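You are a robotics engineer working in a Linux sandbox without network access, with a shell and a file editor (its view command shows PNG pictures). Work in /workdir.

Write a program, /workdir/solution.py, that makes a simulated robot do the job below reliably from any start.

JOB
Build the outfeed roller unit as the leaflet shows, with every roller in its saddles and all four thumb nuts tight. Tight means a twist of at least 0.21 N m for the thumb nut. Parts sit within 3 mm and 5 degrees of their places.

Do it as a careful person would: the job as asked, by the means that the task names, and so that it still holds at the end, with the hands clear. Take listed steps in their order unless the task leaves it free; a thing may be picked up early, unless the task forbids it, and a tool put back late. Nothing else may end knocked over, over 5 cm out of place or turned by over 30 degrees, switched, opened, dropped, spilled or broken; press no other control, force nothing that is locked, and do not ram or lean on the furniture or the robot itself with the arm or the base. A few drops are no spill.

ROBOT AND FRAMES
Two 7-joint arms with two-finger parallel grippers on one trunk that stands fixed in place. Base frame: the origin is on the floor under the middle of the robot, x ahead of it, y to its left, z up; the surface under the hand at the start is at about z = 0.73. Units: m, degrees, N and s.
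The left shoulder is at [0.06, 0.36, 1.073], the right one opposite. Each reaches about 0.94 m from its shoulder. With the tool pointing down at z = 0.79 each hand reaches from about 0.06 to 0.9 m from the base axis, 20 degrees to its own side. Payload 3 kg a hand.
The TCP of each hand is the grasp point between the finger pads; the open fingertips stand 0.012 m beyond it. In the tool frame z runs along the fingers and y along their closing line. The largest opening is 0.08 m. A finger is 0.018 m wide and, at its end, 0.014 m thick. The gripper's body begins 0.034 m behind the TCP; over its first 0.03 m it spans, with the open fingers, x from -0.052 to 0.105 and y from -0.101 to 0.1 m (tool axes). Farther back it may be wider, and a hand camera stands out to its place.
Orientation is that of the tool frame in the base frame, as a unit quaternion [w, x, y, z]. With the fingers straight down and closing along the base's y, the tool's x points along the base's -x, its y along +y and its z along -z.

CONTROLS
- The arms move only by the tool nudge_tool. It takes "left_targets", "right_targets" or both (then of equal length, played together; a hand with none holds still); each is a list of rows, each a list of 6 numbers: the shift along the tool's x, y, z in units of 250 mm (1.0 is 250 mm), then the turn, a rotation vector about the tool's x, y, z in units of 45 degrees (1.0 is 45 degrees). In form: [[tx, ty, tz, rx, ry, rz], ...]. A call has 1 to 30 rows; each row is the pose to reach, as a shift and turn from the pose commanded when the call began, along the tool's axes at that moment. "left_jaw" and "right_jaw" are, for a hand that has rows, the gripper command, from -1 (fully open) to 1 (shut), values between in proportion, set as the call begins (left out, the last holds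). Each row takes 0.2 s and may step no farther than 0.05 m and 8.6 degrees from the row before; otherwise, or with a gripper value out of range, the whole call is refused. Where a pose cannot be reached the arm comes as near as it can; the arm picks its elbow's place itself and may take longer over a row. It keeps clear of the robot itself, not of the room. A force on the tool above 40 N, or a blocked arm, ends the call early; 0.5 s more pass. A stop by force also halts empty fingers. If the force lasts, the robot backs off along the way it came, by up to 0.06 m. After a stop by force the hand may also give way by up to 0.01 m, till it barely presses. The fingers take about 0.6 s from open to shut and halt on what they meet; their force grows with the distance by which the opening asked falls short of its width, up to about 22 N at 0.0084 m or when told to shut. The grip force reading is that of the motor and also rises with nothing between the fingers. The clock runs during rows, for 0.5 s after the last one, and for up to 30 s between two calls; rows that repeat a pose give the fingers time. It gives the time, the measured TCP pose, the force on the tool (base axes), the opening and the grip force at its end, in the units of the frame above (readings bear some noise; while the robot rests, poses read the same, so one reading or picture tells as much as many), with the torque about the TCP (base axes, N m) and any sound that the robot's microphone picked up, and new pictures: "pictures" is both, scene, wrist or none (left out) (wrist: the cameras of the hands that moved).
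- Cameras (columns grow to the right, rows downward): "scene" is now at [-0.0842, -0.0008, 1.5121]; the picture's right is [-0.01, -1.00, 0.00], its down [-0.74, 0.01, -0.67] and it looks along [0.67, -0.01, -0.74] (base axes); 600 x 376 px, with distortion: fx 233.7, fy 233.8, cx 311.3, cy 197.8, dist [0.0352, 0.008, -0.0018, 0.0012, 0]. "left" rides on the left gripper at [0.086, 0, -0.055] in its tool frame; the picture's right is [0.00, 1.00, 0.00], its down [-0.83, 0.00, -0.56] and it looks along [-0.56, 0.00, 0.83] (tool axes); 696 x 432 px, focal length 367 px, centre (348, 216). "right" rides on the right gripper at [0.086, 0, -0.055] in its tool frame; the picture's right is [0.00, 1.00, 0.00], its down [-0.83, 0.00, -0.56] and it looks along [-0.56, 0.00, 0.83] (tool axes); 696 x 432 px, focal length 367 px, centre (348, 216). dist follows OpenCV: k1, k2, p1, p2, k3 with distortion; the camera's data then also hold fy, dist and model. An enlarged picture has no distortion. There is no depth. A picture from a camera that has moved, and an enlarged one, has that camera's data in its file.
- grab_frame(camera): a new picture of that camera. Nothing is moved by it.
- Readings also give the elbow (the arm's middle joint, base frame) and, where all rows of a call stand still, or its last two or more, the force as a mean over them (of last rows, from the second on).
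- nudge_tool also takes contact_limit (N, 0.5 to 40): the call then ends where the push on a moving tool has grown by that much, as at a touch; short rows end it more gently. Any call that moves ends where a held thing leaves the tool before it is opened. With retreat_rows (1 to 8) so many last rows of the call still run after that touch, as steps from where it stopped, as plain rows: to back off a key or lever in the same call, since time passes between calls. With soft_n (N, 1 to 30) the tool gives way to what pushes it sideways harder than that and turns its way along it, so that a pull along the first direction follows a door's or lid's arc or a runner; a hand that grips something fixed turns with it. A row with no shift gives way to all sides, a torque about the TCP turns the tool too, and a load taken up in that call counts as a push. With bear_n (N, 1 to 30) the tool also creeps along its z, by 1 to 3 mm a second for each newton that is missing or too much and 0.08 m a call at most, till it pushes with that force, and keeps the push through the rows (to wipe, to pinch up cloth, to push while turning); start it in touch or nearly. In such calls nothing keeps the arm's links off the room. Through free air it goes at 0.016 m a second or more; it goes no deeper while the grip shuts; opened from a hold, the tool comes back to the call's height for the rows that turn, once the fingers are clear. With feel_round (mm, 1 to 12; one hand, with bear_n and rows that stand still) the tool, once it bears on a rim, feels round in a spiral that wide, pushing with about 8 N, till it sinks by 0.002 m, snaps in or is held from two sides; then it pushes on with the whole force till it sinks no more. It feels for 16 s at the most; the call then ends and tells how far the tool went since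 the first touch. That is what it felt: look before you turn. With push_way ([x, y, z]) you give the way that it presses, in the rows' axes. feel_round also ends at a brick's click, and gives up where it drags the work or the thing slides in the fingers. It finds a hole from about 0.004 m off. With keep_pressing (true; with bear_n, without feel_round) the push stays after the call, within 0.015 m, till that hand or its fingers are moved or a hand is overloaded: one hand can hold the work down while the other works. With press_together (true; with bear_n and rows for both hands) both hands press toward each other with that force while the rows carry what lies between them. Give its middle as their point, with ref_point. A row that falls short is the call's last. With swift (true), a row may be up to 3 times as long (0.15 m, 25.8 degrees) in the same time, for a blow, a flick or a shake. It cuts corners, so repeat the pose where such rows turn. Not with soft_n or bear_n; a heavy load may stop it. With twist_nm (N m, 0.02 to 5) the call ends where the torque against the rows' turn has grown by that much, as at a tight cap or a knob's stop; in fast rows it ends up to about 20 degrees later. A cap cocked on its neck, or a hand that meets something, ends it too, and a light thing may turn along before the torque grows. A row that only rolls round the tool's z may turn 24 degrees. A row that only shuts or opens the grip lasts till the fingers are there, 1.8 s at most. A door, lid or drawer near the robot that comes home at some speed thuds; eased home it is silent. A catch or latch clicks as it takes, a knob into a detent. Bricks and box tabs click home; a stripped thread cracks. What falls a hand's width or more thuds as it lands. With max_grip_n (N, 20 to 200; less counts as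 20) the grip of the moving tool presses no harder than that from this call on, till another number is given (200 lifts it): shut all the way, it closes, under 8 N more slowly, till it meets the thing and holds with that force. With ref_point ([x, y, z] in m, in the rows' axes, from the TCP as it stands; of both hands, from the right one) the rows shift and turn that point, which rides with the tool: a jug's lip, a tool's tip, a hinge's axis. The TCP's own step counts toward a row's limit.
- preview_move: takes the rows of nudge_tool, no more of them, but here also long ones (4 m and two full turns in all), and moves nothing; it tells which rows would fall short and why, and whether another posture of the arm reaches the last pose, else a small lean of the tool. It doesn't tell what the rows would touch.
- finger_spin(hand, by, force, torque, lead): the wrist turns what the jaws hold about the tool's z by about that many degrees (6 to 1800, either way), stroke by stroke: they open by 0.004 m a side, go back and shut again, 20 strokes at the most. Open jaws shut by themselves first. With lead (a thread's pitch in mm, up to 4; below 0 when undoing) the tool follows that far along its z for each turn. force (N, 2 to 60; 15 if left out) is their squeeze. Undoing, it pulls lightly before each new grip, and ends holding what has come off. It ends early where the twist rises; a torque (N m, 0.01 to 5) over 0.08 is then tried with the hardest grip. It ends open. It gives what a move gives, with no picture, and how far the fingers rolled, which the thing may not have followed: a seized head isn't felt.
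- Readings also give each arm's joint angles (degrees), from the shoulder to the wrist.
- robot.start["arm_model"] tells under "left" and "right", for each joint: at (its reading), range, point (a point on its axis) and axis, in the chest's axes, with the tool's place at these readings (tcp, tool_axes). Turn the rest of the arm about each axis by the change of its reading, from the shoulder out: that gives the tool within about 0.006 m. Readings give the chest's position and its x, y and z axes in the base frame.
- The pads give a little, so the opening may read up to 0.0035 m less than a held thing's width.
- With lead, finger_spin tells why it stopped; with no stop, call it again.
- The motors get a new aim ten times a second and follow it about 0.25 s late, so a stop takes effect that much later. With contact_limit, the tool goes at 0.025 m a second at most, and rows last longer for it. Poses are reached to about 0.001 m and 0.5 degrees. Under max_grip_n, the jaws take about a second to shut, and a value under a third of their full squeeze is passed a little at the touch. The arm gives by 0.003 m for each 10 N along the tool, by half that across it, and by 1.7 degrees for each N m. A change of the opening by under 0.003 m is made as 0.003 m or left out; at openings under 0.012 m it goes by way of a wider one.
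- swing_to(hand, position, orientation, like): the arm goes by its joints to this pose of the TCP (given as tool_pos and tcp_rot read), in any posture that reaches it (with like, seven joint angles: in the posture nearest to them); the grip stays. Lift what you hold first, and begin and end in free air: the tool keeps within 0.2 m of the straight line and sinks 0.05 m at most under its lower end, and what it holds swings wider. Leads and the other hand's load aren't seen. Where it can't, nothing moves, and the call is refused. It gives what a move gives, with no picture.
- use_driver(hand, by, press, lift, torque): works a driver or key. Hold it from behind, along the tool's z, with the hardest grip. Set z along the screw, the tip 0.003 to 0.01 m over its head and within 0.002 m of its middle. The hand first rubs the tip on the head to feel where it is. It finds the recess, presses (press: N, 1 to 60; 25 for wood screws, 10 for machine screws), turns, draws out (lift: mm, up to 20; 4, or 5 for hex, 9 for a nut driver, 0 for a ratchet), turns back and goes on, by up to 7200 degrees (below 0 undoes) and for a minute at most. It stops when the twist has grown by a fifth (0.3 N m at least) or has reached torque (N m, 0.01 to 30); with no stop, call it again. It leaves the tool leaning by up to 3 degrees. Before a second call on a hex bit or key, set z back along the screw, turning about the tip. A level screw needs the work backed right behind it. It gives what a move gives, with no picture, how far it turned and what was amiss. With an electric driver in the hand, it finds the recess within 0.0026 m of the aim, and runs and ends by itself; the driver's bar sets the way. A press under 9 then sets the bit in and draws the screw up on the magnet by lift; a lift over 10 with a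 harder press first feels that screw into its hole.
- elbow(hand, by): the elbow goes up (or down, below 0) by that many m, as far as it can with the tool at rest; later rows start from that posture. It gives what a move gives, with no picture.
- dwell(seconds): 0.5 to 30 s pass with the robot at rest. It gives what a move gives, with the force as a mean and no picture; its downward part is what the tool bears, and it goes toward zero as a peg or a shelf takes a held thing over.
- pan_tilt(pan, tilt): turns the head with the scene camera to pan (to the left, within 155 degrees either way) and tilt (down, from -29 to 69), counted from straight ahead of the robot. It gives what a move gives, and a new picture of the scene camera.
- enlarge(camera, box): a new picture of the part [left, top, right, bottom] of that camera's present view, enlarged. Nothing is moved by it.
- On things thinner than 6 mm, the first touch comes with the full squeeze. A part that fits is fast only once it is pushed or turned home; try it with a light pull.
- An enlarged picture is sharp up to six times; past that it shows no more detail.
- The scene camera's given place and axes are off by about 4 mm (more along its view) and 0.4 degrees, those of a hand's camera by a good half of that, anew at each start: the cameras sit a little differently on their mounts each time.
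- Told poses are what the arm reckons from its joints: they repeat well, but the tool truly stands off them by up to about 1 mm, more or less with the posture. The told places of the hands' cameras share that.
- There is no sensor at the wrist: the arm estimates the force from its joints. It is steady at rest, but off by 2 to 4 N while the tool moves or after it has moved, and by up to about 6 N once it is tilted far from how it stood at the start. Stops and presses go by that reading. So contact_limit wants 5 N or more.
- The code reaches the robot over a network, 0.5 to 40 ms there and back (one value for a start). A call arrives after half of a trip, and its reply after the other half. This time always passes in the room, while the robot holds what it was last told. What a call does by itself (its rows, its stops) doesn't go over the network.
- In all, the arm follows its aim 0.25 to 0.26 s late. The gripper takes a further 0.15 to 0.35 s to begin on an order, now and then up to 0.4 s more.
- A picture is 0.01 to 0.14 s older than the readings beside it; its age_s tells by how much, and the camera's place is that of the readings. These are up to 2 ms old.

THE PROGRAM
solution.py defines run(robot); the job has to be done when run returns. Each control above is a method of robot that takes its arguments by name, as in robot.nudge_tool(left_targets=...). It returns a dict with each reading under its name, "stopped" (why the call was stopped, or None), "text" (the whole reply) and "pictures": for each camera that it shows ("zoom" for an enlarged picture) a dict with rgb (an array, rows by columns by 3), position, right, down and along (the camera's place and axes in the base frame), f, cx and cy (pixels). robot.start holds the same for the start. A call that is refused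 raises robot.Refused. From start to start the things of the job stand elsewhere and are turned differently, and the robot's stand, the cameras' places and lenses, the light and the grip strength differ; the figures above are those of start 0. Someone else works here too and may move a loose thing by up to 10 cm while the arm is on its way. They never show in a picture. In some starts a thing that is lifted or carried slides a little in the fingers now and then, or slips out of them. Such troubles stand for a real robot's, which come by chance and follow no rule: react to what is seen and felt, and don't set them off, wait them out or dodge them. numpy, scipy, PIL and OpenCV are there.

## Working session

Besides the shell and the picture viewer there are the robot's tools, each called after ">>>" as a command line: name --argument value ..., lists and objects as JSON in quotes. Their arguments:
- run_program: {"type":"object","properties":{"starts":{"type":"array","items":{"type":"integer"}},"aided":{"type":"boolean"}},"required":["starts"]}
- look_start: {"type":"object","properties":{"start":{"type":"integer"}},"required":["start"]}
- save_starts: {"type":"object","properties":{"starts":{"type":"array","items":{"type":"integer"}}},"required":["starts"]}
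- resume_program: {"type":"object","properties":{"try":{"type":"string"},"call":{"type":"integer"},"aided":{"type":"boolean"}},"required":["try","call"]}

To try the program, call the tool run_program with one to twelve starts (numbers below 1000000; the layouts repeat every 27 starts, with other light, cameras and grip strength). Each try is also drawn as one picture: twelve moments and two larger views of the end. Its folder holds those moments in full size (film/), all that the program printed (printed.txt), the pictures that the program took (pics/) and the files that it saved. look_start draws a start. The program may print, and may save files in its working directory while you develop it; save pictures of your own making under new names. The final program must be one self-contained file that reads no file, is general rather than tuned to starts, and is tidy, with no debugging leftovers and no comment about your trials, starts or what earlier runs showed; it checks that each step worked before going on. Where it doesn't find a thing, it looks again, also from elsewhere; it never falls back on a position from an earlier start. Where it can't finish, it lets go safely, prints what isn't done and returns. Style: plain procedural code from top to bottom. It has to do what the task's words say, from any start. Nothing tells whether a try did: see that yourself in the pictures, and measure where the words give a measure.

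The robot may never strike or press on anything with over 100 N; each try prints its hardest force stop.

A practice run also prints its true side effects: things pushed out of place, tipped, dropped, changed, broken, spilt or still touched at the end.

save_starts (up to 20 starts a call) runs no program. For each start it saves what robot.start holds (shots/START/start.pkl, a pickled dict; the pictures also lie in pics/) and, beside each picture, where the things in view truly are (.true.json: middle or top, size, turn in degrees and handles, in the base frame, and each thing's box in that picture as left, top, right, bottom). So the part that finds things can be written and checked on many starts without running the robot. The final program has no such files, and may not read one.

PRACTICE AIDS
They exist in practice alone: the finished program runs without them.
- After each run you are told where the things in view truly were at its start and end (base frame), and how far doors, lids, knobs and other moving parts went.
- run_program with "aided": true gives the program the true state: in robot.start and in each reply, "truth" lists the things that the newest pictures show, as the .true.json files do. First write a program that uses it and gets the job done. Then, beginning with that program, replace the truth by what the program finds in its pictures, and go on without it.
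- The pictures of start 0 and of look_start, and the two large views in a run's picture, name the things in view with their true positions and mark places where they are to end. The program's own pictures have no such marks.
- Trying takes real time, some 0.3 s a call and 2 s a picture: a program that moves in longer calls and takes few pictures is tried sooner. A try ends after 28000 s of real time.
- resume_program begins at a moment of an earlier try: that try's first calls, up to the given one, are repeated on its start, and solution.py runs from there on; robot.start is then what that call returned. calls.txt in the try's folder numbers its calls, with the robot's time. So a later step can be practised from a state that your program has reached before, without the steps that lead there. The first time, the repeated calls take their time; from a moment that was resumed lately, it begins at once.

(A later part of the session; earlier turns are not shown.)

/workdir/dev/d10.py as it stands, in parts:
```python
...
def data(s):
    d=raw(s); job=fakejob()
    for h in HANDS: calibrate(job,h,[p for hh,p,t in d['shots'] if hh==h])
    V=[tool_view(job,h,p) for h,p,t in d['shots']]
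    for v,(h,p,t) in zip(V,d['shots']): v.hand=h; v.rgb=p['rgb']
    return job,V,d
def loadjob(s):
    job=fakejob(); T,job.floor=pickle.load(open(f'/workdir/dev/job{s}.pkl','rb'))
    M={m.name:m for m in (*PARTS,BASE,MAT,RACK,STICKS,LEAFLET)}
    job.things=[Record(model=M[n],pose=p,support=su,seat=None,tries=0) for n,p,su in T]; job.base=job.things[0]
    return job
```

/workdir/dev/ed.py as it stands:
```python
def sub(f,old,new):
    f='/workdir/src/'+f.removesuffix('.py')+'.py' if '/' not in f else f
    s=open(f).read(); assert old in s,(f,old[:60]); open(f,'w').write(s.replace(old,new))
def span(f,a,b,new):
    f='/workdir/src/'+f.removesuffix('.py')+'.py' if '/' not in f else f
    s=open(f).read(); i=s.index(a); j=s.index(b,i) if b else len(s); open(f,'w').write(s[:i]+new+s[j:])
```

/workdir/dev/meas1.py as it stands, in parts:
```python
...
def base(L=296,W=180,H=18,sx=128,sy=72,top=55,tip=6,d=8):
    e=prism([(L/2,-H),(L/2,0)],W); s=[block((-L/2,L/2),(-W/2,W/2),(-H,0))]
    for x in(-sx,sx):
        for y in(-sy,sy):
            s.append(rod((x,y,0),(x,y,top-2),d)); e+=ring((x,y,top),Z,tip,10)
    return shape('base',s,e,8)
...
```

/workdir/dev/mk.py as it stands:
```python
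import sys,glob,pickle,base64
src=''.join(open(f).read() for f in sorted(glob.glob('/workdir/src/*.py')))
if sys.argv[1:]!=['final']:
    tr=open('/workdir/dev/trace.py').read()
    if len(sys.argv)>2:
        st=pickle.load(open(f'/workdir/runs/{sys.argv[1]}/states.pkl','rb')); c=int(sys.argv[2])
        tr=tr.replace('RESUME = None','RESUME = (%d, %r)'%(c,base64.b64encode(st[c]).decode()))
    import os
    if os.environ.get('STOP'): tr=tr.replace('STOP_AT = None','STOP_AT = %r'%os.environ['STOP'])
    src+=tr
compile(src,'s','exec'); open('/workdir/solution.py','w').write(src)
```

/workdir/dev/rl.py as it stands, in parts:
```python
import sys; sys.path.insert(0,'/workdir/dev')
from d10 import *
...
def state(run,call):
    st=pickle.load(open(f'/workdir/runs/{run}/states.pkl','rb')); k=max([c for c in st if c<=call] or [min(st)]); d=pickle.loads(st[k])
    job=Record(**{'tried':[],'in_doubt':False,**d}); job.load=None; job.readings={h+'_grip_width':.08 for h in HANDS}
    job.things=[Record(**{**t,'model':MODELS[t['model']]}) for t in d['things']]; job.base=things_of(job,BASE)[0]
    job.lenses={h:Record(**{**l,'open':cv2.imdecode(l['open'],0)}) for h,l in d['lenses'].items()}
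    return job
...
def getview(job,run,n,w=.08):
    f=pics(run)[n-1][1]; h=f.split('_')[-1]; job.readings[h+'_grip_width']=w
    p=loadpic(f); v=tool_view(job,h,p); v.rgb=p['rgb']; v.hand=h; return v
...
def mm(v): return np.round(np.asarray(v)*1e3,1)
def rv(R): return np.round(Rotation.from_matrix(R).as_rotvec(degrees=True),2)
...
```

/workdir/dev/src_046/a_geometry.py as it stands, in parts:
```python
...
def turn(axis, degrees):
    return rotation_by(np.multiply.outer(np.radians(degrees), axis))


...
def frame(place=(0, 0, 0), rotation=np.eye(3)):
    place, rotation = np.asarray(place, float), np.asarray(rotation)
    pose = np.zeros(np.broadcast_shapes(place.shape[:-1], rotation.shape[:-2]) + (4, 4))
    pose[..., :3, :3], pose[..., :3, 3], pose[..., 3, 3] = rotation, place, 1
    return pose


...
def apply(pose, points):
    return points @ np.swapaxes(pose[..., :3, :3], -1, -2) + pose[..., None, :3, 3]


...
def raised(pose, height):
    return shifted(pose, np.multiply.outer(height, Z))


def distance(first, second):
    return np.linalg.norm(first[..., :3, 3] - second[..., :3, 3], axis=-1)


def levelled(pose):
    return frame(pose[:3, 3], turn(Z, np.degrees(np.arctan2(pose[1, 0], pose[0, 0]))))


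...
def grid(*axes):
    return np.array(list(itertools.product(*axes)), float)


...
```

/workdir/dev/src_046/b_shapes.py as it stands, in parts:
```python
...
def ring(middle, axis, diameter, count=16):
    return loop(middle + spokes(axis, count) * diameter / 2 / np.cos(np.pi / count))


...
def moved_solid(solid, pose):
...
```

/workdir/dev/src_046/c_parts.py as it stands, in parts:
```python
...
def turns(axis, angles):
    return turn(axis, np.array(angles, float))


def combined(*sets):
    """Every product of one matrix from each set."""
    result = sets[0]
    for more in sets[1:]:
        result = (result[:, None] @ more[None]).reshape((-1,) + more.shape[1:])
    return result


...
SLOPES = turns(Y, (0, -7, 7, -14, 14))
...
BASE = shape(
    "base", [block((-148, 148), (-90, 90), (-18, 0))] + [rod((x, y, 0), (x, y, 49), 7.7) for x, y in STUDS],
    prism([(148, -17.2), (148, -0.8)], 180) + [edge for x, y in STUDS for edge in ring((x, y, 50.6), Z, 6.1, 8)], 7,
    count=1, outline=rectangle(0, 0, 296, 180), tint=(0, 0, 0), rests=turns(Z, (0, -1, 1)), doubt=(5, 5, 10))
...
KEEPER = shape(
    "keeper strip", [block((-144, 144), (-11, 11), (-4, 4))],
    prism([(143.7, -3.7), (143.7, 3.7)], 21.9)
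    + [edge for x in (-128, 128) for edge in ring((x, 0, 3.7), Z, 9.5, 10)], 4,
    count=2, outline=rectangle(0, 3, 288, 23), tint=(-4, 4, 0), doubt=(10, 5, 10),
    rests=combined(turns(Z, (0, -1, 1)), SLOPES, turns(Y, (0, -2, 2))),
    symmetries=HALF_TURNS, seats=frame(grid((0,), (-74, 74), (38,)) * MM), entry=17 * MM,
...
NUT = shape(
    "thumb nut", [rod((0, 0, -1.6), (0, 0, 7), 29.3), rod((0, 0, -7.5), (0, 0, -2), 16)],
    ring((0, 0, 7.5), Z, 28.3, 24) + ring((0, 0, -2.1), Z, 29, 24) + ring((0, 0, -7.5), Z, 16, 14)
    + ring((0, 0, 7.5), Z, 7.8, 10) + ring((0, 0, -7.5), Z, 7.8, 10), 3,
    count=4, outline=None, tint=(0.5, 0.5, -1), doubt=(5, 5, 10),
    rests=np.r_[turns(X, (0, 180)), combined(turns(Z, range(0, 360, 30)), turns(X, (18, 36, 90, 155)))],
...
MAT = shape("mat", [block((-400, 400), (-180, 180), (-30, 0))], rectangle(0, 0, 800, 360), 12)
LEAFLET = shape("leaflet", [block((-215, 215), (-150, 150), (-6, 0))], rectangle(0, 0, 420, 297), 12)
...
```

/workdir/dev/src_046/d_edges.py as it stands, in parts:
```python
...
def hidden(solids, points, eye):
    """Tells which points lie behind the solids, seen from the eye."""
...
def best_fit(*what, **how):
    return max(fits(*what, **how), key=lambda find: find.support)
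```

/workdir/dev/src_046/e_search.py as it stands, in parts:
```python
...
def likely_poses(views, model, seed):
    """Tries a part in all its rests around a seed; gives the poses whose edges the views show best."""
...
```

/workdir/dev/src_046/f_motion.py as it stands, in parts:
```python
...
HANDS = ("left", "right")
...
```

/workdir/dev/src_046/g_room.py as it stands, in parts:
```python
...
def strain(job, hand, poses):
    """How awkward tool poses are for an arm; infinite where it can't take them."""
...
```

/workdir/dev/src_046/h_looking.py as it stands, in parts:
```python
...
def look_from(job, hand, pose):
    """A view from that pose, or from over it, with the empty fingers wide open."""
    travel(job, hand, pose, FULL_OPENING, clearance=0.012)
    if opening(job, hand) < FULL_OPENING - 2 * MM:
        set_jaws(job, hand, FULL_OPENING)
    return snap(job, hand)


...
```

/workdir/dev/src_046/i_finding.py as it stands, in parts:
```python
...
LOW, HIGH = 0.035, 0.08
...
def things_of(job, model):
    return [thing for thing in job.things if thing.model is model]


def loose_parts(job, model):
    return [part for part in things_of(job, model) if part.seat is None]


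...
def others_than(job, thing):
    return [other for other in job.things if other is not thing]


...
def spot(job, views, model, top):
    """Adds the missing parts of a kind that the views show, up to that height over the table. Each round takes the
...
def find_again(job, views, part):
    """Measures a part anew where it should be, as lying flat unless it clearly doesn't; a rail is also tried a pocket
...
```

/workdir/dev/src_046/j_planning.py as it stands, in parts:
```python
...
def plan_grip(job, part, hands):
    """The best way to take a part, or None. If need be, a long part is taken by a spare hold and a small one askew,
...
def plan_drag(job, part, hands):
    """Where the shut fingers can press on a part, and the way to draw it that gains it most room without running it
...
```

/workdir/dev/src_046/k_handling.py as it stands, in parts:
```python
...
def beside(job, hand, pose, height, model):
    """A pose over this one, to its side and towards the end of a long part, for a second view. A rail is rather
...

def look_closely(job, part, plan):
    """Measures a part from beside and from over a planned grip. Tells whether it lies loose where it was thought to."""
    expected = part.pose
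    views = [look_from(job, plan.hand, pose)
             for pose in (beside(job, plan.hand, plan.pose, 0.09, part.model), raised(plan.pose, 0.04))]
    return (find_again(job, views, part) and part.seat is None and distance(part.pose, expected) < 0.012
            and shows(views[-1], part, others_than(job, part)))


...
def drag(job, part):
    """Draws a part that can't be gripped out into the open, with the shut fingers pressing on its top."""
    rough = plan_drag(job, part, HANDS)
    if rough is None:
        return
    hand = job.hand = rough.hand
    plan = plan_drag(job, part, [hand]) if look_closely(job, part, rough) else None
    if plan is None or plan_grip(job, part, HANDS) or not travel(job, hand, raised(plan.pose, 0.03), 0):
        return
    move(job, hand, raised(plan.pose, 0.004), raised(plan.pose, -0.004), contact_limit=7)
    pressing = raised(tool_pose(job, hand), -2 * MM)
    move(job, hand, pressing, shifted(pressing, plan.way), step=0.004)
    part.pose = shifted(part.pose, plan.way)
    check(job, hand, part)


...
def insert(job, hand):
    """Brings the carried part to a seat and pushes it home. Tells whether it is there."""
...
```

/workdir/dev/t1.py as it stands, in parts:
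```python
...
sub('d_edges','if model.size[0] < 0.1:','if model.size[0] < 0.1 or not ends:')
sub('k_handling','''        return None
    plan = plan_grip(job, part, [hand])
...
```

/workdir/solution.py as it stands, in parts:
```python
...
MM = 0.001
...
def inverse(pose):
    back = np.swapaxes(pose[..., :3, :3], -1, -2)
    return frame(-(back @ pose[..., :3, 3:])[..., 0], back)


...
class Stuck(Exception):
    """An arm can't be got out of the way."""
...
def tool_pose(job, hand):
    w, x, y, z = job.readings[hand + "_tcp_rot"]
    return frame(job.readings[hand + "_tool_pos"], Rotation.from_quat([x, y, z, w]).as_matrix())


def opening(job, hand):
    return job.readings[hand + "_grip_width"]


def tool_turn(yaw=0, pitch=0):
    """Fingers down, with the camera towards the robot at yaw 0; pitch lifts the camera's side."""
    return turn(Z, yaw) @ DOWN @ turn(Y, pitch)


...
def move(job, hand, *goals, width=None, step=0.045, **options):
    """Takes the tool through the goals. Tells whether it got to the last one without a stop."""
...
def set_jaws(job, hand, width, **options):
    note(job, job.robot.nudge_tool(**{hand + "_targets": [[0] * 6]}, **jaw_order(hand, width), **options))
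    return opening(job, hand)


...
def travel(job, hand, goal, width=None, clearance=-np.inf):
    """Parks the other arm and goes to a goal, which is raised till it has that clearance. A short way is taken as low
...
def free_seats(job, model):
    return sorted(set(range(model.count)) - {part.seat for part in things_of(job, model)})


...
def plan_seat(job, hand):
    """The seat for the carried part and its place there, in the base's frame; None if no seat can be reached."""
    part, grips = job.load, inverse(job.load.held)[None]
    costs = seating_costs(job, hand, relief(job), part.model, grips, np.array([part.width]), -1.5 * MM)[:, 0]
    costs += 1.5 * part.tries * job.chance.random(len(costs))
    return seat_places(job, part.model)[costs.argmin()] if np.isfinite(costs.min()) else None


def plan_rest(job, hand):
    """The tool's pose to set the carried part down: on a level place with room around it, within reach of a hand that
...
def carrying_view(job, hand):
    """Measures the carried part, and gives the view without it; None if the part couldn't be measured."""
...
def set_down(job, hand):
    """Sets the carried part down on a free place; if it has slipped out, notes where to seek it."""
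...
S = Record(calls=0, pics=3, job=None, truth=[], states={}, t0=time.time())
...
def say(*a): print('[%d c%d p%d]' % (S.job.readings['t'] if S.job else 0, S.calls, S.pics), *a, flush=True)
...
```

```bash
cd /workdir && cat > /tmp/e1.py <<'EOF'
import sys; sys.path.insert(0,'/workdir/dev')
from ed import *
sub('c_parts','''    + [edge for x in (-128, 128) for edge in ring((x, 0, 3.7), Z, 9.5, 10)], 4,''',
 '''    + [edge for x, z in grid((-128, 128), (-3.7, 3.7)) for edge in ring((x, 0, z), Z, 9.5, 10)], 4,''')
sub('c_parts','''    rests=combined(turns(Z, (0, -1, 1)), SLOPES, turns(Y, (0, -2, 2))),''',
 '''    rests=combined(turns(Z, (0, -1, 1)), SLOPES, turns(Y, (0, -2, 2)), turns(X, (0, 90))),''')
sub('k_handling','''def look_closely(job, part, plan):
    """Measures a part from beside and from over a planned grip. Tells whether it lies loose where it was thought to."""
    expected = part.pose
    views = [look_from(job, plan.hand, pose)
             for pose in (beside(job, plan.hand, plan.pose, 0.09, part.model), raised(plan.pose, 0.04))]
''','''def with_clear_sight(job, hand, part, pose):
    """This pose, or the one a quarter turn round if other things would hide most of a part from the camera there."""
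    poses = frame(pose[:3, 3], turns(Z, (0, -90, 90)) @ pose[:3, :3])
    eyes = (raised(poses, 0.04) @ job.mounts[hand])[:, None, :3, 3]
    solids = [moved_solid(solid, thing.pose) for thing in others_than(job, part) for solid in thing.model.solids]
    covered = hidden(solids, apply(part.pose, part.model.points), eyes).mean(1) > 0.6
    return poses[np.argmin(100 * covered + np.r_[0, strain(job, hand, poses[1:])])]


def look_closely(job, part, plan):
    """Measures a part from beside and from over a planned grip. Tells whether it lies loose where it was thought to."""
    expected, grip = part.pose, with_clear_sight(job, plan.hand, part, plan.pose)
    views = [look_from(job, plan.hand, pose)
             for pose in (beside(job, plan.hand, grip, 0.09, part.model), raised(grip, 0.04))]
''')
sub('k_handling','''    """Draws a part that can't be gripped out into the open, with the shut fingers pressing on its top."""''',
'''    """Draws a part that can't be gripped out into the open, with the shut fingers pressing on its top. A keeper strip
    that stands on its edge falls flat by that."""''')
EOF
python3 /tmp/e1.py; cat py; sed -n 1,30p dev/d10.py; grep -n "def moved_solid" -A8 src/b_shapes.py
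cat > dev/k3.py <<'EOF'
from rl import *
import time
run='046_start201'
# close views of the keeper on its edge
g0=dict(g)
for c,ns,ns2 in ((582,(208,209),range(202,208)),(608,(215,216),range(210,215)),(713,(271,272),None)):
    job=state(run,c); part=loose_parts(job,KEEPER)[0]
    V=[getview(job,run,n) for n in ns]
    t=time.time(); r=find_again(job,V,part); print(c,r,mm(part.pose[:3,3]),part.pose[2,:3].round(2),'%.2f'%part.support,'%.1fs'%(time.time()-t))
    print('  grip',plan_grip(job,part,HANDS)); p=plan_drag(job,part,HANDS); print('  drag',p and (p.hand,mm(p.way),mm((p.pose-part.pose)[:3,3]),part.pose[:2,0].round(2)))
    if ns2:
        job.things=others_than(job,part); V=[getview(job,run,n) for n in ns2]
        t=time.time(); spot(job,V,KEEPER,HIGH); print('  spot',[(mm(p.pose[:3,3]),p.pose[2,:3].round(2),round(p.support,2)) for p in loose_parts(job,KEEPER)],'%.1fs'%(time.time()-t))
job=state(run,713); job.things=[t for t in job.things if t not in loose_parts(job,KEEPER)]
V=[getview(job,run,n) for n in range(276,282)]
spot(job,V,KEEPER,HIGH); print('  spot',[(mm(p.pose[:3,3]),p.pose[2,:3].round(2),round(p.support,2)) for p in loose_parts(job,KEEPER)])
for run,c in (('046_start200',1065),('046_start203',691),('046_start203',709)):
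    job=state(run,c); part=min(loose_parts(job,NUT),key=lambda p:distance(p.pose,job.base.pose))
    p=plan_grip(job,part,HANDS) or plan_drag(job,part,HANDS)
    q=with_clear_sight(job,p.hand,part,p.pose); print(run,mm(part.pose[:3,3]),rv(q[:3,:3]@p.pose[:3,:3].T))
EOF
./py dev/k3.py
```

```text
#!/bin/bash
PYTHONPATH=/workdir/dev:$PYTHONPATH exec python3 "$@"
import sys; sys.path.insert(0,'/workdir/dev')
from vis import *
import glob,os
g={}
for f in sorted(glob.glob(os.environ.get('SRC','/workdir/src')+'/*.py')): exec(compile(open(f).read(),f,'exec'),g)
g.setdefault('support',lambda *a:g['judged'](*a).support)
globals().update(g)
STARTS=[0,1,2,3,5,6,7,8,9,10,12,13]
def raw(s):
    d=pickle.load(open(f'/workdir/runs/010_start{s}/data.pkl','rb'))
    for h,p,t in d['shots']:
        im=cv2.imdecode(p['rgb'],1); H,W=432,696
        hs=[joined(im[t:t+H,:W],im[t:t+H,W:]).swapaxes(0,1) for t in (0,H)]
        p['rgb']=np.ascontiguousarray(joined(*hs).swapaxes(0,1)).clip(0,255).astype(np.uint8)
    return d
def fakejob():
    return Record(corrections={h:np.eye(4) for h in HANDS},readings={h+'_grip_width':.08 for h in HANDS},things=[],tried=[],mounts={h:frame((.0856,0,-.0545),turn(Y,-34.18)@turn(Z,90)) for h in HANDS},shots={h:[] for h in HANDS},floor=TABLE,base=None,load=None,last_seen=None,hand='right',in_doubt=False,chance=np.random.default_rng(0),shoulders={h:np.array([.06,.36*SIDE[h],1.073]) for h in HANDS})
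def data(s):
    d=raw(s); job=fakejob()
    for h in HANDS: calibrate(job,h,[p for hh,p,t in d['shots'] if hh==h])
    V=[tool_view(job,h,p) for h,p,t in d['shots']]
    for v,(h,p,t) in zip(V,d['shots']): v.hand=h; v.rgb=p['rgb']
    return job,V,d
def loadjob(s):
    job=fakejob(); T,job.floor=pickle.load(open(f'/workdir/dev/job{s}.pkl','rb'))
    M={m.name:m for m in (*PARTS,BASE,MAT,RACK,STICKS,LEAFLET)}
    job.things=[Record(model=M[n],pose=p,support=su,seat=None,tries=0) for n,p,su in T]; job.base=job.things[0]
    return job
57:def moved_solid(solid, pose):
58-    normals = solid.normals @ pose[:3, :3].T
59-    moved = Record(corners=apply(pose, solid.corners), normals=normals, offsets=solid.offsets + normals @ pose[:3, 3],
60-                   radius=solid.radius)
61-    if solid.radius:
62-        moved.start, moved.end = apply(pose, np.array([solid.start, solid.end]))
63-        moved.axis = pose[:3, :3] @ solid.axis
64-    return moved
65-
582 False [ 677.5 -192.7  745.1] [ 0.   -0.29  0.96] 0.46 13.4s
  grip <Record object at 0x7f609b8535c0>
  drag ('right', array([ 0., 20.,  0.]), array([ 0.,  0., 17.]), array([0.64, 0.77]))
  spot [(array([ 677.3, -192.8,  745.3]), array([ 0.  , -0.3 ,  0.96]), np.float64(0.47))] 29.9s
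608 False [ 678.4 -191.9  746. ] [ 0.   -0.29  0.96] 0.47 13.6s
  grip <Record object at 0x7f609b853020>
  drag ('right', array([ 7.7, 18.5,  0. ]), array([ 0. ,  0. , 16.9]), array([0.64, 0.77]))
  spot [] 27.9s
713 False [ 678.1 -192.6  745.3] [ 0.   -0.29  0.96] 0.49 13.8s
  grip <Record object at 0x7f609b853f20>
  drag ('right', array([ 0., 20.,  0.]), array([ 0. ,  0. , 17.1]), array([0.64, 0.77]))
  spot [(array([ 456.4, -189.4,  749.4]), array([0.  , 1.  , 0.01]), np.float64(0.73))]
046_start200 [645.3  -4.4 765.3] [  0.   0. -90.]
046_start203 [668.2  20.6 808. ] [0. 0. 0.]
046_start203 [615.   14.3 764.6] [  0.   0. -90.]
```

```bash
cd /workdir && cat > dev/k4.py <<'EOF'
from rl import *
import time
run='046_start201'
job=state(run,582); part=loose_parts(job,KEEPER)[0]; V=[getview(job,run,n) for n in (208,209)]
O=others_than(job,part)
for roll in range(-90,91,15):
    st=raised(levelled(part.pose),.004)@frame(rotation=turn(X,roll))
    f=best_fit(V,KEEPER,[st],O); print(roll,mm(f.pose[:3,3]),f.pose[2,:3].round(2),'%.2f'%f.support,f.edges)
for st in likely_poses(V,KEEPER,levelled(part.pose)): print(mm(st[:3,3]),st[2,:3].round(2))
print([mm(n.pose[:3,3]) for n in things_of(job,NUT)])
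EOF
./py dev/k4.py
```

```text
-90 [ 678.1 -195.7  749.6] [ 0.01 -1.   -0.08] 0.37 278
-75 [ 677.8 -191.4  747.7] [ 0.   -0.97  0.22] 0.41 284
-60 [ 677.2 -192.   750. ] [ 0.   -0.65  0.76] 0.74 345
-45 [ 677.2 -192.   750. ] [ 0.   -0.65  0.76] 0.74 345
-30 [ 677.2 -192.   750. ] [ 0.   -0.65  0.76] 0.74 345
-15 [ 677.8 -192.6  745.7] [-0.01 -0.27  0.96] 0.46 359
0 [ 677.8 -192.6  745.7] [-0.01 -0.27  0.96] 0.46 359
15 [ 679.3 -190.4  744.1] [0.   0.14 0.99] 0.42 356
30 [ 678.5 -191.3  745.4] [0.   0.32 0.95] 0.43 355
45 [ 677.3 -193.1  749.2] [0.01 0.53 0.85] 0.39 342
60 [ 676.3 -191.5  747.9] [0.01 0.84 0.54] 0.35 347
75 [ 676.1 -194.5  749.7] [0.01 0.94 0.35] 0.34 343
90 [ 678.1 -195.7  749.6] [0.01 1.   0.08] 0.37 278
[ 670.7 -196.8  742.6] [-0.12  0.    0.99]
[ 672.3 -194.9  742.6] [-0.09  0.    1.  ]
[ 669.1 -198.8  742.6] [-0.16  0.    0.99]
[ 677.1 -189.2  740.1] [-0.03  0.    1.  ]
[ 670.7 -196.8  742.6] [-0.21  0.    0.98]
[ 678.7 -187.3  742.6] [0. 0. 1.]
[array([ 692.3, -235.9,  745.8]), array([ 747. , -148.4,  746.4]), array([ 531.9, -169.5,  747.1]), array([ 800.5, -256. ,  738.3])]
```

```bash
cd /workdir && python3 - <<'EOF'
import sys; sys.path.insert(0,'/workdir/dev')
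from ed import *
sub('c_parts','turns(Y, (0, -2, 2)), turns(X, (0, 90))),','turns(Y, (0, -2, 2)), turns(X, (0, -40, 40, 90))),')
EOF
cat > dev/k5.py <<'EOF'
from rl import *
import time
for s in map(int,sys.argv[1:]):
    _,V,d=data(s); job=loadjob(s); old=things_of(job,KEEPER)
    job.things=[t for t in job.things if t.model in (BASE,MAT,LEAFLET)]
    t=time.time(); spot(job,V,KEEPER,LOW)
    T=[t for t in d['truth'] if 'keeper' in t['name']]
    print(s,[(round(float(p.support),2),round(float(p.pose[2,2]),3),round(1e3*float(min(np.linalg.norm(p.pose[:3,3]-u['centre']) for u in T)),1)) for p in things_of(job,KEEPER)],'old',[round(float(p.support),2) for p in old],'%.1fs'%(time.time()-t),flush=True)
EOF
(./py dev/k3.py > /tmp/k3.out 2>&1; ./py dev/k5.py 0 1 2 > /tmp/k5b.out 2>&1) & ./py dev/k5.py 3 5 6 7 8 9 10 12 13; wait; cat /tmp/k5b.out /tmp/k3.out
```

```text
3 [(0.72, 1.0, 1.6), (0.74, 1.0, 1.8)] old [0.72, 0.74] 5.5s
5 [(0.76, 1.0, 1.7), (0.76, 1.0, 1.5)] old [0.76, 0.76] 4.8s
6 [(0.71, 1.0, 0.7), (0.76, 0.999, 0.8)] old [0.71, 0.76] 5.3s
7 [(0.8, 1.0, 0.8), (0.82, 1.0, 0.7)] old [0.8, 0.82] 5.8s
8 [(0.79, 1.0, 0.7), (0.8, 1.0, 0.8)] old [0.79, 0.8] 5.6s
9 [(0.77, 1.0, 0.8), (0.8, 1.0, 0.5)] old [0.77, 0.8] 5.3s
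10 [(0.69, 0.999, 0.9), (0.7, 1.0, 1.0)] old [0.69, 0.7] 5.6s
12 [(0.77, 1.0, 0.9), (0.74, 1.0, 1.2)] old [0.77, 0.74] 5.3s
13 [(0.75, 1.0, 1.6), (0.73, 1.0, 1.5)] old [0.75, 0.73] 5.5s
0 [(0.77, 1.0, 1.2), (0.77, 1.0, 0.4)] old [0.77, 0.77] 4.8s
1 [(0.79, 1.0, 1.1), (0.79, 1.0, 0.9)] old [0.79, 0.79] 6.0s
2 [(0.59, 1.0, 1.1), (0.59, 1.0, 1.6)] old [0.59, 0.59] 20.3s
582 False [ 677.5 -192.7  745.1] [ 0.   -0.29  0.96] 0.46 14.7s
  grip <Record object at 0x7f5b008535c0>
  drag ('right', array([ 0., 20.,  0.]), array([ 0.,  0., 17.]), array([0.64, 0.77]))
  spot [(array([ 677.2, -191.6,  749.3]), array([ 0.  , -0.62,  0.79]), np.float64(0.71))] 5.8s
608 True [ 676.6 -192.4  749.8] [-0.   -0.64  0.77] 0.63 0.7s
  grip <Record object at 0x7f5b00853890>
  drag ('right', array([ 7.7, 18.5,  0. ]), array([ 0. ,  0. , 19.6]), array([0.64, 0.77]))
  spot [(array([ 677.1, -191.7,  749.3]), array([ 0.  , -0.64,  0.76]), np.float64(0.74))] 5.1s
713 False [ 678.1 -192.6  745.3] [ 0.   -0.29  0.96] 0.49 15.4s
  grip <Record object at 0x7f5b008532f0>
  drag ('right', array([ 0., 20.,  0.]), array([ 0. ,  0. , 17.1]), array([0.64, 0.77]))
  spot [(array([ 456.4, -189.4,  749.4]), array([0.  , 1.  , 0.01]), np.float64(0.73))]
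046_start200 [645.3  -4.4 765.3] [  0.   0. -90.]
046_start203 [668.2  20.6 808. ] [0. 0. 0.]
046_start203 [615.   14.3 764.6] [  0.   0. -90.]
```

```bash
cd /workdir && cat > dev/h_drop3.py <<'EOF'

luck = np.random.default_rng()
real_insert, real_fit_part = insert, fit_part
S.drops = {}
def fit_part(job, part):
    if time.time() - S.t0 > 1900: raise Stuck('harness: time is up')
    real_fit_part(job, part)
def release(job, hand, goal):
    part = job.load
    if not np.isfinite(strain(job, hand, goal)) or not travel(job, hand, goal, clearance=0.015) or opening(job, hand) < .005: return False
    S.drops[part.model.name] = S.drops.get(part.model.name, 0) + 1
    say('PUT DROP', mm(apply(inverse(job.base.pose), (tool_pose(job, hand) @ part.held)[None, :3, 3]))[0].astype(int))
    set_jaws(job, hand, part.width + .03); move(job, hand, raised(tool_pose(job, hand), .03)); set_jaws(job, hand, 0)
    return False
def insert(job, hand):
    part = job.load; n = S.drops.get(part.model.name, 0)
    if part.model is KEEPER and n < 4 and len(free_seats(job, KEEPER)) == 1 and carrying_view(job, hand) and plan_seat(job, hand) is not None:
        rest = raised(plan_rest(job, hand), luck.uniform(.06, .1)); axis = (rest @ part.held)[:3, 0]
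        goals = frame(rest[:3, 3], turns(axis, (-52, 52, -40, 40)) @ rest[:3, :3])
        return release(job, hand, goals[np.argmin(np.minimum(strain(job, hand, goals), 99) + (0, 0, 20, 20))])
    if part.model is NUT:
        if n >= 2:
            set_down(job, hand); raise Stuck('harness: done')
        at = apply(job.base.pose, np.array([[luck.choice((-62, 0, 62)), luck.uniform(-35, 35), 80]]) * MM)[0]
        goals = frame(at, job.base.pose[:3, :3] @ tool_turn(np.array([0, 180, 0, 180]), np.array([45, 45, -30, -30]))) @ frame(-part.held[:3, 3])
        return release(job, hand, goals[strain(job, hand, goals).argmin()])
    return real_insert(job, hand)
EOF
grep -nE '^.{121,}$' src/*.py; python3 dev/mk.py && cat dev/h_drop3.py >> solution.py && python3 -c "compile(open('/workdir/solution.py').read(),'s','exec')"; cat > dev/k6.py <<'EOF'
from rl import *
job=state('046_start200',960); at=job.base.pose[:3,3]+(0,0,.08)
goals = frame(at, job.base.pose[:3, :3] @ tool_turn(np.array([0, 180, 0, 180]), np.array([45, 45, -30, -30]))) @ frame(-np.array([0,0,.01]))
for h in HANDS: print(strain(job,h,goals))
print(goals[:,:3,1].round(2))
rest=frame((.6,-.3,.85),tool_turn()); goals = frame(rest[:3, 3], turns(X, (-52, 52, -40, 40)) @ rest[:3, :3]); print(strain(job,'right',goals),strain(job,'right',goals[0]))
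EOF
./py dev/k6.py
```

```text
[4.76 3.24  inf 1.44]
[ inf  inf 1.44  inf]
[[-1.    0.01  0.  ]
 [ 1.   -0.01 -0.  ]
 [-1.    0.01  0.  ]
 [ 1.   -0.01 -0.  ]]
[4.33 4.33 2.56 2.56] 4.3264000000000005
```

>>> run_program --starts '[207,208,209,210,211,212]' --aided true

```text
start 207: the program ran to its end; ended at 1310 s after 943 calls; force stops 0; side effects: none; picture: runs/047_start207/film.png
truly, at the start (base frame, m): side rail middle [0.481, -0.09, 0.756], turned -90.0 degrees; keeper strip middle [0.61, -0.402, 0.753], turned 0.0 degrees; side rail middle [0.743, -0.04, 0.756], turned -87.0 degrees; keeper strip middle [0.61, -0.457, 0.753], turned 0.0 degrees; nylon saddle middle [0.416, -0.287, 0.741], turned 173.0 degrees; nylon saddle middle [0.413, -0.35, 0.741], turned 78.0 degrees; nylon saddle middle [0.573, -0.281, 0.75], turned -165.0 degrees; nylon saddle middle [0.588, -0.338, 0.75], turned 34.0 degrees; nylon saddle middle [0.81, -0.415, 0.738], turned 119.0 degrees; nylon saddle middle [0.417, -0.22, 0.745], turned 144.0 degrees; nylon saddle middle [0.483, -0.333, 0.75], turned 78.0 degrees; nylon saddle middle [0.432, -0.451, 0.75], turned 85.0 degrees; steel roller middle [0.463, 0.2, 0.758], turned -164.0 degrees; steel roller middle [0.554, 0.191, 0.759], turned 0.0 degrees; steel roller middle [0.624, 0.191, 0.759], turned 0.0 degrees; steel roller middle [0.76, 0.25, 0.757], turned -58.0 degrees
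truly, at the end (base frame, m): side rail middle [0.54, -0.092, 0.774], turned -91.0 degrees; keeper strip middle [0.689, -0.095, 0.795], turned 89.0 degrees; side rail middle [0.688, -0.095, 0.774], turned -91.0 degrees; keeper strip middle [0.54, -0.091, 0.795], turned 89.0 degrees; nylon saddle middle [0.687, -0.189, 0.78], turned -91.0 degrees; nylon saddle middle [0.54, -0.06, 0.78], turned -91.0 degrees; nylon saddle middle [0.688, -0.127, 0.78], turned -91.0 degrees; nylon saddle middle [0.538, -0.185, 0.78], turned 89.0 degrees; nylon saddle middle [0.54, -0.122, 0.78], turned 89.0 degrees; nylon saddle middle [0.689, -0.064, 0.78], turned 89.0 degrees; nylon saddle middle [0.69, -0.002, 0.78], turned 89.0 degrees; steel roller middle [0.615, -0.001, 0.785], turned -91.0 degrees; steel roller middle [0.615, -0.062, 0.785], turned 89.0 degrees; steel roller middle [0.613, -0.188, 0.785], turned -91.0 degrees; steel roller middle [0.615, -0.125, 0.785], turned 88.0 degrees; thumb nut middle [0.584, -0.148, 0.772], turned -6.0 degrees

start 208: the program ran to its end; ended at 1444 s after 1045 calls; force stops 0; side effects: none; picture: runs/047_start208/film.png
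truly, at the start (base frame, m): side rail middle [0.581, 0.06, 0.756], turned -90.0 degrees; keeper strip middle [0.71, -0.252, 0.753], turned 0.0 degrees; side rail middle [0.855, 0.06, 0.756], turned -90.0 degrees; keeper strip middle [0.71, -0.307, 0.753], turned 0.0 degrees; nylon saddle middle [0.566, -0.197, 0.75], turned 77.0 degrees; nylon saddle middle [0.535, 0.096, 0.75], turned 41.0 degrees; nylon saddle middle [0.513, -0.188, 0.741], turned 13.0 degrees; nylon saddle middle [0.51, -0.074, 0.741], turned -131.0 degrees; nylon saddle middle [0.617, -0.149, 0.75], turned 152.0 degrees; nylon saddle middle [0.699, -0.205, 0.75], turned -167.0 degrees; nylon saddle middle [0.512, -0.008, 0.741], turned -85.0 degrees; nylon saddle middle [0.908, -0.239, 0.741], turned 85.0 degrees; steel roller middle [0.585, 0.341, 0.759], turned 0.0 degrees; steel roller middle [0.655, 0.341, 0.759], turned 0.0 degrees; steel roller middle [0.725, 0.341, 0.759], turned 0.0 degrees; steel roller middle [0.872, 0.364, 0.757], turned -161.0 degrees
truly, at the end (base frame, m): side rail middle [0.792, 0.06, 0.774], turned -89.0 degrees; keeper strip middle [0.644, 0.059, 0.795], turned 91.0 degrees; side rail middle [0.643, 0.06, 0.774], turned -89.0 degrees; keeper strip middle [0.791, 0.061, 0.795], turned 90.0 degrees; nylon saddle middle [0.643, 0.09, 0.78], turned 91.0 degrees; nylon saddle middle [0.641, 0.153, 0.78], turned 91.0 degrees; nylon saddle middle [0.793, 0.029, 0.78], turned -89.0 degrees; nylon saddle middle [0.794, -0.033, 0.78], turned -89.0 degrees; steel roller middle [0.718, 0.03, 0.785], turned 90.0 degrees; steel roller middle [0.719, -0.033, 0.785], turned 90.0 degrees; steel roller middle [0.718, 0.09, 0.785], turned -90.0 degrees; steel roller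 middle [0.717, 0.154, 0.785], turned -90.0 degrees; thumb nut middle [0.817, -0.206, 0.746], turned 25.0 degrees; thumb nut middle [0.742, 0.122, 0.771], turned -168.0 degrees; thumb nut middle [0.846, -0.133, 0.746], turned -90.0 degrees; thumb nut middle [0.905, -0.154, 0.744], turned -87.0 degrees

start 209: the program ran to its end; ended at 1200 s after 846 calls; force stops 0; side effects: none; picture: runs/047_start209/film.png
truly, at the start (base frame, m): side rail middle [0.481, -0.04, 0.756], turned -90.0 degrees; keeper strip middle [0.61, -0.352, 0.753], turned 0.0 degrees; side rail middle [0.766, 0.108, 0.756], turned -94.0 degrees; keeper strip middle [0.61, -0.407, 0.753], turned 0.0 degrees; nylon saddle middle [0.505, -0.255, 0.75], turned -90.0 degrees; nylon saddle middle [0.42, -0.04, 0.746], turned -37.0 degrees; nylon saddle middle [0.418, -0.309, 0.745], turned -1.0 degrees; nylon saddle middle [0.57, -0.239, 0.75], turned -34.0 degrees; nylon saddle middle [0.413, -0.27, 0.741], turned -161.0 degrees; nylon saddle middle [0.737, -0.252, 0.75], turned -51.0 degrees; nylon saddle middle [0.814, -0.138, 0.738], turned 88.0 degrees; nylon saddle middle [0.786, -0.201, 0.75], turned 71.0 degrees; steel roller middle [0.485, 0.241, 0.759], turned 0.0 degrees; steel roller middle [0.555, 0.241, 0.759], turned 0.0 degrees; steel roller middle [0.625, 0.241, 0.759], turned 0.0 degrees; steel roller middle [0.695, 0.241, 0.759], turned 0.0 degrees
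truly, at the end (base frame, m): side rail middle [0.545, -0.041, 0.774], turned -90.0 degrees; keeper strip middle [0.544, -0.041, 0.795], turned 90.0 degrees; side rail middle [0.692, -0.04, 0.774], turned -90.0 degrees; keeper strip middle [0.692, -0.041, 0.795], turned 90.0 degrees; nylon saddle middle [0.545, 0.051, 0.78], turned -90.0 degrees; nylon saddle middle [0.545, -0.01, 0.78], turned 90.0 degrees; nylon saddle middle [0.544, -0.134, 0.78], turned 91.0 degrees; nylon saddle middle [0.692, -0.133, 0.78], turned -90.0 degrees; nylon saddle middle [0.545, -0.073, 0.78], turned -90.0 degrees; nylon saddle middle [0.693, -0.072, 0.78], turned 90.0 degrees; steel roller middle [0.618, -0.009, 0.785], turned 90.0 degrees; steel roller middle [0.618, -0.073, 0.785], turned 90.0 degrees; steel roller middle [0.618, -0.134, 0.785], turned 90.0 degrees; steel roller middle [0.618, 0.051, 0.785], turned 90.0 degrees; thumb nut middle [0.586, -0.037, 0.771], turned 152.0 degrees; thumb nut middle [0.538, -0.45, 0.739], turned -110.0 degrees

start 210: the program ran to its end; ended at 1483 s after 989 calls; force stops 0; side effects: none; picture: runs/047_start210/film.png
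truly, at the start (base frame, m): side rail middle [0.431, -0.04, 0.756], turned -90.0 degrees; keeper strip middle [0.56, -0.352, 0.753], turned 0.0 degrees; side rail middle [0.705, -0.04, 0.756], turned -90.0 degrees; keeper strip middle [0.56, -0.407, 0.753], turned 0.0 degrees; nylon saddle middle [0.363, 0.028, 0.741], turned -4.0 degrees; nylon saddle middle [0.423, -0.251, 0.75], turned 7.0 degrees; nylon saddle middle [0.761, -0.1, 0.738], turned 50.0 degrees; nylon saddle middle [0.367, -0.306, 0.741], turned 96.0 degrees; nylon saddle middle [0.764, -0.198, 0.738], turned 53.0 degrees; nylon saddle middle [0.417, -0.214, 0.75], turned -167.0 degrees; nylon saddle middle [0.596, -0.288, 0.75], turned -155.0 degrees; nylon saddle middle [0.367, -0.233, 0.745], turned -35.0 degrees; steel roller middle [0.435, 0.241, 0.759], turned 0.0 degrees; steel roller middle [0.505, 0.241, 0.759], turned 0.0 degrees; steel roller middle [0.575, 0.241, 0.759], turned 0.0 degrees; steel roller middle [0.694, 0.254, 0.757], turned -45.0 degrees
truly, at the end (base frame, m): side rail middle [0.638, -0.041, 0.774], turned -90.0 degrees; keeper strip middle [0.638, -0.04, 0.795], turned 90.0 degrees; side rail middle [0.49, -0.041, 0.774], turned -90.0 degrees; keeper strip middle [0.49, -0.041, 0.795], turned -90.0 degrees; nylon saddle middle [0.49, -0.01, 0.78], turned 90.0 degrees; nylon saddle middle [0.49, 0.053, 0.78], turned 90.0 degrees; nylon saddle middle [0.491, -0.134, 0.78], turned 90.0 degrees; nylon saddle middle [0.637, 0.053, 0.78], turned 90.0 degrees; nylon saddle middle [0.638, -0.072, 0.78], turned 90.0 degrees; nylon saddle middle [0.637, -0.01, 0.78], turned -90.0 degrees; nylon saddle middle [0.638, -0.134, 0.78], turned -90.0 degrees; steel roller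 middle [0.564, -0.135, 0.785], turned -90.0 degrees; steel roller middle [0.564, -0.071, 0.785], turned -90.0 degrees; steel roller middle [0.564, 0.053, 0.785], turned 90.0 degrees; steel roller middle [0.564, -0.011, 0.785], turned 90.0 degrees; thumb nut middle [0.589, 0.02, 0.771], turned -156.0 degrees

start 211: the program ran to its end; ended at 1222 s after 905 calls; force stops 0; side effects: none; picture: runs/047_start211/film.png
truly, at the start (base frame, m): side rail middle [0.466, 0.012, 0.756], turned -93.0 degrees; keeper strip middle [0.61, -0.252, 0.753], turned 0.0 degrees; side rail middle [0.755, 0.06, 0.756], turned -90.0 degrees; keeper strip middle [0.61, -0.307, 0.753], turned 0.0 degrees; nylon saddle middle [0.403, -0.071, 0.738], turned -120.0 degrees; nylon saddle middle [0.683, -0.196, 0.75], turned -100.0 degrees; nylon saddle middle [0.415, -0.259, 0.741], turned -19.0 degrees; nylon saddle middle [0.623, -0.154, 0.75], turned 90.0 degrees; nylon saddle middle [0.444, -0.171, 0.75], turned 106.0 degrees; nylon saddle middle [0.805, -0.236, 0.745], turned -168.0 degrees; nylon saddle middle [0.783, -0.174, 0.75], turned 99.0 degrees; nylon saddle middle [0.566, -0.355, 0.741], turned -5.0 degrees; steel roller middle [0.453, 0.357, 0.757], turned 14.0 degrees; steel roller middle [0.555, 0.341, 0.759], turned 0.0 degrees; steel roller middle [0.625, 0.341, 0.759], turned 0.0 degrees; steel roller middle [0.783, 0.38, 0.757], turned -173.0 degrees
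truly, at the end (base frame, m): side rail middle [0.692, 0.058, 0.774], turned -91.0 degrees; keeper strip middle [0.692, 0.058, 0.795], turned -91.0 degrees; side rail middle [0.543, 0.06, 0.774], turned -91.0 degrees; keeper strip middle [0.544, 0.06, 0.795], turned 89.0 degrees; nylon saddle middle [0.692, -0.035, 0.78], turned 89.0 degrees; nylon saddle middle [0.693, 0.152, 0.78], turned 89.0 degrees; steel roller middle [0.617, 0.089, 0.785], turned 89.0 degrees; steel roller middle [0.618, 0.028, 0.785], turned -90.0 degrees; steel roller middle [0.618, 0.153, 0.785], turned 89.0 degrees; steel roller middle [0.615, -0.035, 0.785], turned -91.0 degrees; thumb nut middle [0.611, 0.116, 0.771], turned -8.0 degrees; thumb nut middle [0.666, -0.358, 0.737], turned -44.0 degrees; thumb nut middle [0.621, -0.01, 0.764], turned -20.0 degrees; thumb nut middle [0.589, -0.186, 0.746], turned -60.0 degrees; folded grey t-shirt middle [0.608, 0.696, 0.759], turned -89.0 degrees

start 212: the program ran to its end; ended at 1281 s after 886 calls; force stops 0; side effects: none; picture: runs/047_start212/film.png
truly, at the start (base frame, m): side rail middle [0.531, 0.01, 0.756], turned -90.0 degrees; keeper strip middle [0.66, -0.302, 0.753], turned 0.0 degrees; side rail middle [0.805, 0.01, 0.756], turned -90.0 degrees; keeper strip middle [0.66, -0.357, 0.753], turned 0.0 degrees; nylon saddle middle [0.461, 0.146, 0.738], turned 83.0 degrees; nylon saddle middle [0.707, -0.254, 0.75], turned -84.0 degrees; nylon saddle middle [0.456, -0.268, 0.742], turned -32.0 degrees; nylon saddle middle [0.552, -0.22, 0.75], turned 117.0 degrees; nylon saddle middle [0.488, -0.326, 0.75], turned 92.0 degrees; nylon saddle middle [0.485, 0.035, 0.75], turned 114.0 degrees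; nylon saddle middle [0.461, -0.073, 0.742], turned 4.0 degrees; nylon saddle middle [0.592, -0.41, 0.741], turned -158.0 degrees; steel roller middle [0.535, 0.291, 0.759], turned 0.0 degrees; steel roller middle [0.605, 0.291, 0.759], turned 0.0 degrees; steel roller middle [0.675, 0.291, 0.759], turned 0.0 degrees; steel roller middle [0.788, 0.339, 0.757], turned 174.0 degrees
truly, at the end (base frame, m): side rail middle [0.74, 0.009, 0.774], turned -90.0 degrees; keeper strip middle [0.591, 0.007, 0.795], turned 90.0 degrees; side rail middle [0.591, 0.007, 0.774], turned -90.0 degrees; keeper strip middle [0.739, 0.007, 0.795], turned 90.0 degrees; nylon saddle middle [0.74, -0.023, 0.78], turned 90.0 degrees; nylon saddle middle [0.591, -0.085, 0.78], turned -90.0 degrees; nylon saddle middle [0.74, -0.084, 0.78], turned -90.0 degrees; steel roller middle [0.665, 0.04, 0.785], turned -90.0 degrees; steel roller middle [0.665, -0.024, 0.785], turned 90.0 degrees; steel roller middle [0.665, 0.102, 0.785], turned 90.0 degrees; steel roller middle [0.666, -0.085, 0.785], turned 90.0 degrees; thumb nut middle [0.657, 0.015, 0.771], turned -160.0 degrees; thumb nut middle [0.668, 0.076, 0.771], turned -170.0 degrees; thumb nut middle [0.589, -0.229, 0.746], turned -118.0 degrees; thumb nut middle [0.859, -0.298, 0.737], turned 135.0 degrees; folded grey t-shirt middle [0.658, 0.646, 0.759], turned -89.0 degrees
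```

```bash
cd /workdir; for s in 207 208 209 210 211 212; do python3 dev/brief.py 047_start$s 2>&1 | grep -E "^##|DROP|STOP|NOGRIP|LOST|unit!|REF|built|Not done|drag|Stopped| nut| str" | grep -vE "NOGRIP$" | sed "s/SOUND \['heard: thud'\]//" | cut -c1-190 | awk '!seen[$0]++' | head -26; done
```

```text
## 047_start207 (11 plain) 
c89 rai#1 (743,-40,757) +rai LOST:p61 notake:p61 searched
c630 str (610,-457,753) r c2.0 w22+25 l0 PUT DROP [284 -3 82] down +str searched
c673 str (610,205,743) l c3.2 w22+25 l0 PUT DROP [264 8 69] down +str searched
c716 str (602,166,743) r c3.2 w22+25 l0 PUT DROP [282 12 60] down +str searched
c757 str (603,195,743) l c3.9 w22+25 l0 PUT DROP [301 18 73] down +str searched
c832 nut (683,-283,747) r c9.8 w29+25 l8 PUT DROP [-62 27 80] down +nut searched
c876 nut (754,-276,747) r c2.3 w29+25 l0 PUT DROP [ 0 -17 80] down +nut searched
c918 nut (693,-336,747) r c2.3 w29+25 l0 down
    def fit_all(job, model): return model.name != STOP_AT and plain_fit_all(job, model)
Stopped: Stuck('harness: done')
Not done: 4 x thumb nut not in place
## 047_start208 (10 plain) 
c489 rol (725,341,762) l c1.6 w36+25 l0 STOP[nudge_tool stopped in row 2 (left hand): the held thing left the ] load!w24.8:p186 noins:p186 down searched
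c717 str (710,-250,755) r c2.0 w22+25 l0 e(1,0,5) go_round S1
c750 str (710,-305,752) r c6.0 w22+25 l15 PUT DROP [-128 152 66] down +str searched
c793 str (567,-80,744) l c13.1 w22+25 l7 load!w21.2:p298 load!w21.2:p299 noins:p299 down
c813 str#1 (561,-179,742) l c6.9 w22+25 l0 PUT DROP [259 0 76] down +str searched
c848 str (706,315,744) l c3.7 w22+17 l0 STOP[nudge_tool stopped in row 2 (left hand): the held thing left the ] load!w0.0:p312 load!w0.0:p313 noins:p313 down +str searched
c880 str (703,322,743) l c3.3 w22+25 l0 PUT DROP [268 13 83] down +str searched
c921 str#3 (690,312,750) u0.0 NOGRIP dragplan left c0.0 off [ 0. 0. 23.] way [35.4 35.4 0. ] dragplan left c0.0 off [ 0. 0. 23.] way [ 7.7 18.5 0. ] NOGRIP e(0,0,5)
c933 str#4 (697,328,744) l c3.3 w22+25 l0 PUT DROP [256 12 72] down +str searched
c998 nut (668,-129,745) r c3.7 w29+25 l0 PUT DROP [ 61 -28 79] down +nut searched
    def fit_all(job, model): return model.name != STOP_AT and plain_fit_all(job, model)
Stopped: Stuck('harness: time is up')
Not done: 4 x thumb nut not in place
## 047_start209 (11 plain) 
c524 str (608,-406,752) r c3.2 w22+25 l0 PUT DROP [272 16 75] down +str searched
c567 str (595,237,742) l c3.2 w22+25 l0 PUT DROP [296 10 85] down +str searched
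c610 str (616,256,743) l c3.2 w22+25 l0 PUT DROP [261 15 77] down +str searched
c653 str (597,214,743) l c3.2 w22+25 l0 PUT DROP [294 15 75] down +str searched
c694 str (595,256,742) l c3.2 w22+25 l0 sway S0
c727 nut (747,-124,745) r c9.7 w29+25 l7 PUT DROP [ 1 4 80] down +nut searched
c771 nut (614,-36,770) u0.5 +nut LOST:p246 notake:p246 searched
c777 nut (663,-262,745) r c2.3 w29+25 l0 PUT DROP [ 0 30 80] down +nut searched
c819 nut (786,-320,744) r c2.3 w29+25 l0 down
    def fit_all(job, model): return model.name != STOP_AT and plain_fit_all(job, model)
Stopped: Stuck('harness: done')
Not done: 4 x thumb nut not in place
## 047_start210 (8 plain) 
c115 rai#1 (430,-39,755) +rai LOST:p70 notake:p70 searched
c219 sad#2 (576,-34,767) +sad LOST:p97 notake:p97 searched
c617 str (560,-350,753) r c2.0 w22+25 l0 e(1,0,7) go_round S0
c650 str (560,-405,753) r c2.1 w22+25 l0 PUT DROP [286 8 83] down +str searched
c693 str (541,254,743) l c3.2 w22+25 l0 PUT DROP [268 1 69] down +str searched
c734 str (552,219,742) l c3.2 w22+25 l0 PUT DROP [305 4 84] down +str searched
c775 str (567,278,742) l c5.3 w22+7 l0 PUT DROP [277 9 81] down +str searched
c844 nut (646,-244,745) r c2.3 w29+25 l0 STOP[nudge_tool stopped in row 4 (right hand): the held thing left the]  e(-1,0,-16) down +nut searched
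c880 nut (643,-244,746) r c2.4 w29+25 l0 PUT DROP [-61 -3 80] down searched
c922 nut (759,-303,736) r c2.3 w29+25 l0 PUT DROP [ 61 -33 79] down +nut searched
c964 nut (737,-361,745) r c2.3 w29+25 l0 down
    def fit_all(job, model): return model.name != STOP_AT and plain_fit_all(job, model)
Stopped: Stuck('harness: done')
Not done: 4 x thumb nut not in place
## 047_start211 (12 plain) 
c167 sad (402,-71,737) u0.0 r c13.6 w24+25 l45 REF S3
c468 str (609,-252,754) r c1.9 w22+25 l0 STOP[nudge_tool stopped in row 2 (right hand): the held thing left the] load!w0.0:p182 noins:p182 down +str searched
c505 str (609,-251,753) r c2.7 w22+25 l0 go_round S0
c536 str (609,-307,754) r c1.9 w22+25 l0 PUT DROP [-361 5 91] down +str searched
c581 str (599,-294,753) r c3.1 w22+25 l0 PUT DROP [-356 14 81] down +str searched
c622 str (612,-326,753) r c1.9 w22+25 l0 PUT DROP [-114 145 77] down +str searched
c665 str (452,-64,743) r c3.2 w22+25 l0 PUT DROP [-116 156 72] down +str searched
c708 str (461,-63,743) r c3.2 w22+25 l0 STOP[nudge_tool stopped in row 4 (right hand): the held thing left the] noins:p238 down +str searched
c745 str (470,-82,743) l c15.2 w22+25 l0 load!w21.3:p247 noins:p247 down
c764 str#1 (614,329,744) l c3.2 w22+25 l0 e(0,0,6) go_round S1
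c795 nut (681,-133,748) l c5.9 w29+25 l0 PUT DROP [62 8 79] down +nut searched
c835 nut (745,-133,747) r c2.3 w29+25 l0 PUT DROP [-62 -4 80] down +nut searched
c879 nut (745,-193,747) r c2.3 w29+25 l0 down
    def fit_all(job, model): return model.name != STOP_AT and plain_fit_all(job, model)
Stopped: Stuck('harness: done')
Not done: 4 x thumb nut not in place
## 047_start212 (11 plain) 
c597 str (660,-356,751) r c2.0 w22+25 l0 PUT DROP [-359 8 75] down +str searched
c636 str (660,-334,752) r c2.0 w22+25 l0 PUT DROP [-208 153 79] down +str searched
c679 str (510,-213,743) r c3.2 w22+25 l0 PUT DROP [-206 147 86] down +str searched
c720 str (510,-208,744) r c7.1 w22+25 l8 PUT DROP [-220 154 57] down +str searched
c785 nut (666,-175,746) r c2.3 w29+25 l0 PUT DROP [61 1 79] down +nut searched
c819 nut (660,-238,746) r c2.3 w29+25 l0 PUT DROP [ 0 12 80] down searched
c861 nut (846,-205,742) u0.6 r c16.1 w29+25 l12 down
    def fit_all(job, model): return model.name != STOP_AT and plain_fit_all(job, model)
Stopped: Stuck('harness: done')
Not done: 4 x thumb nut not in place
```

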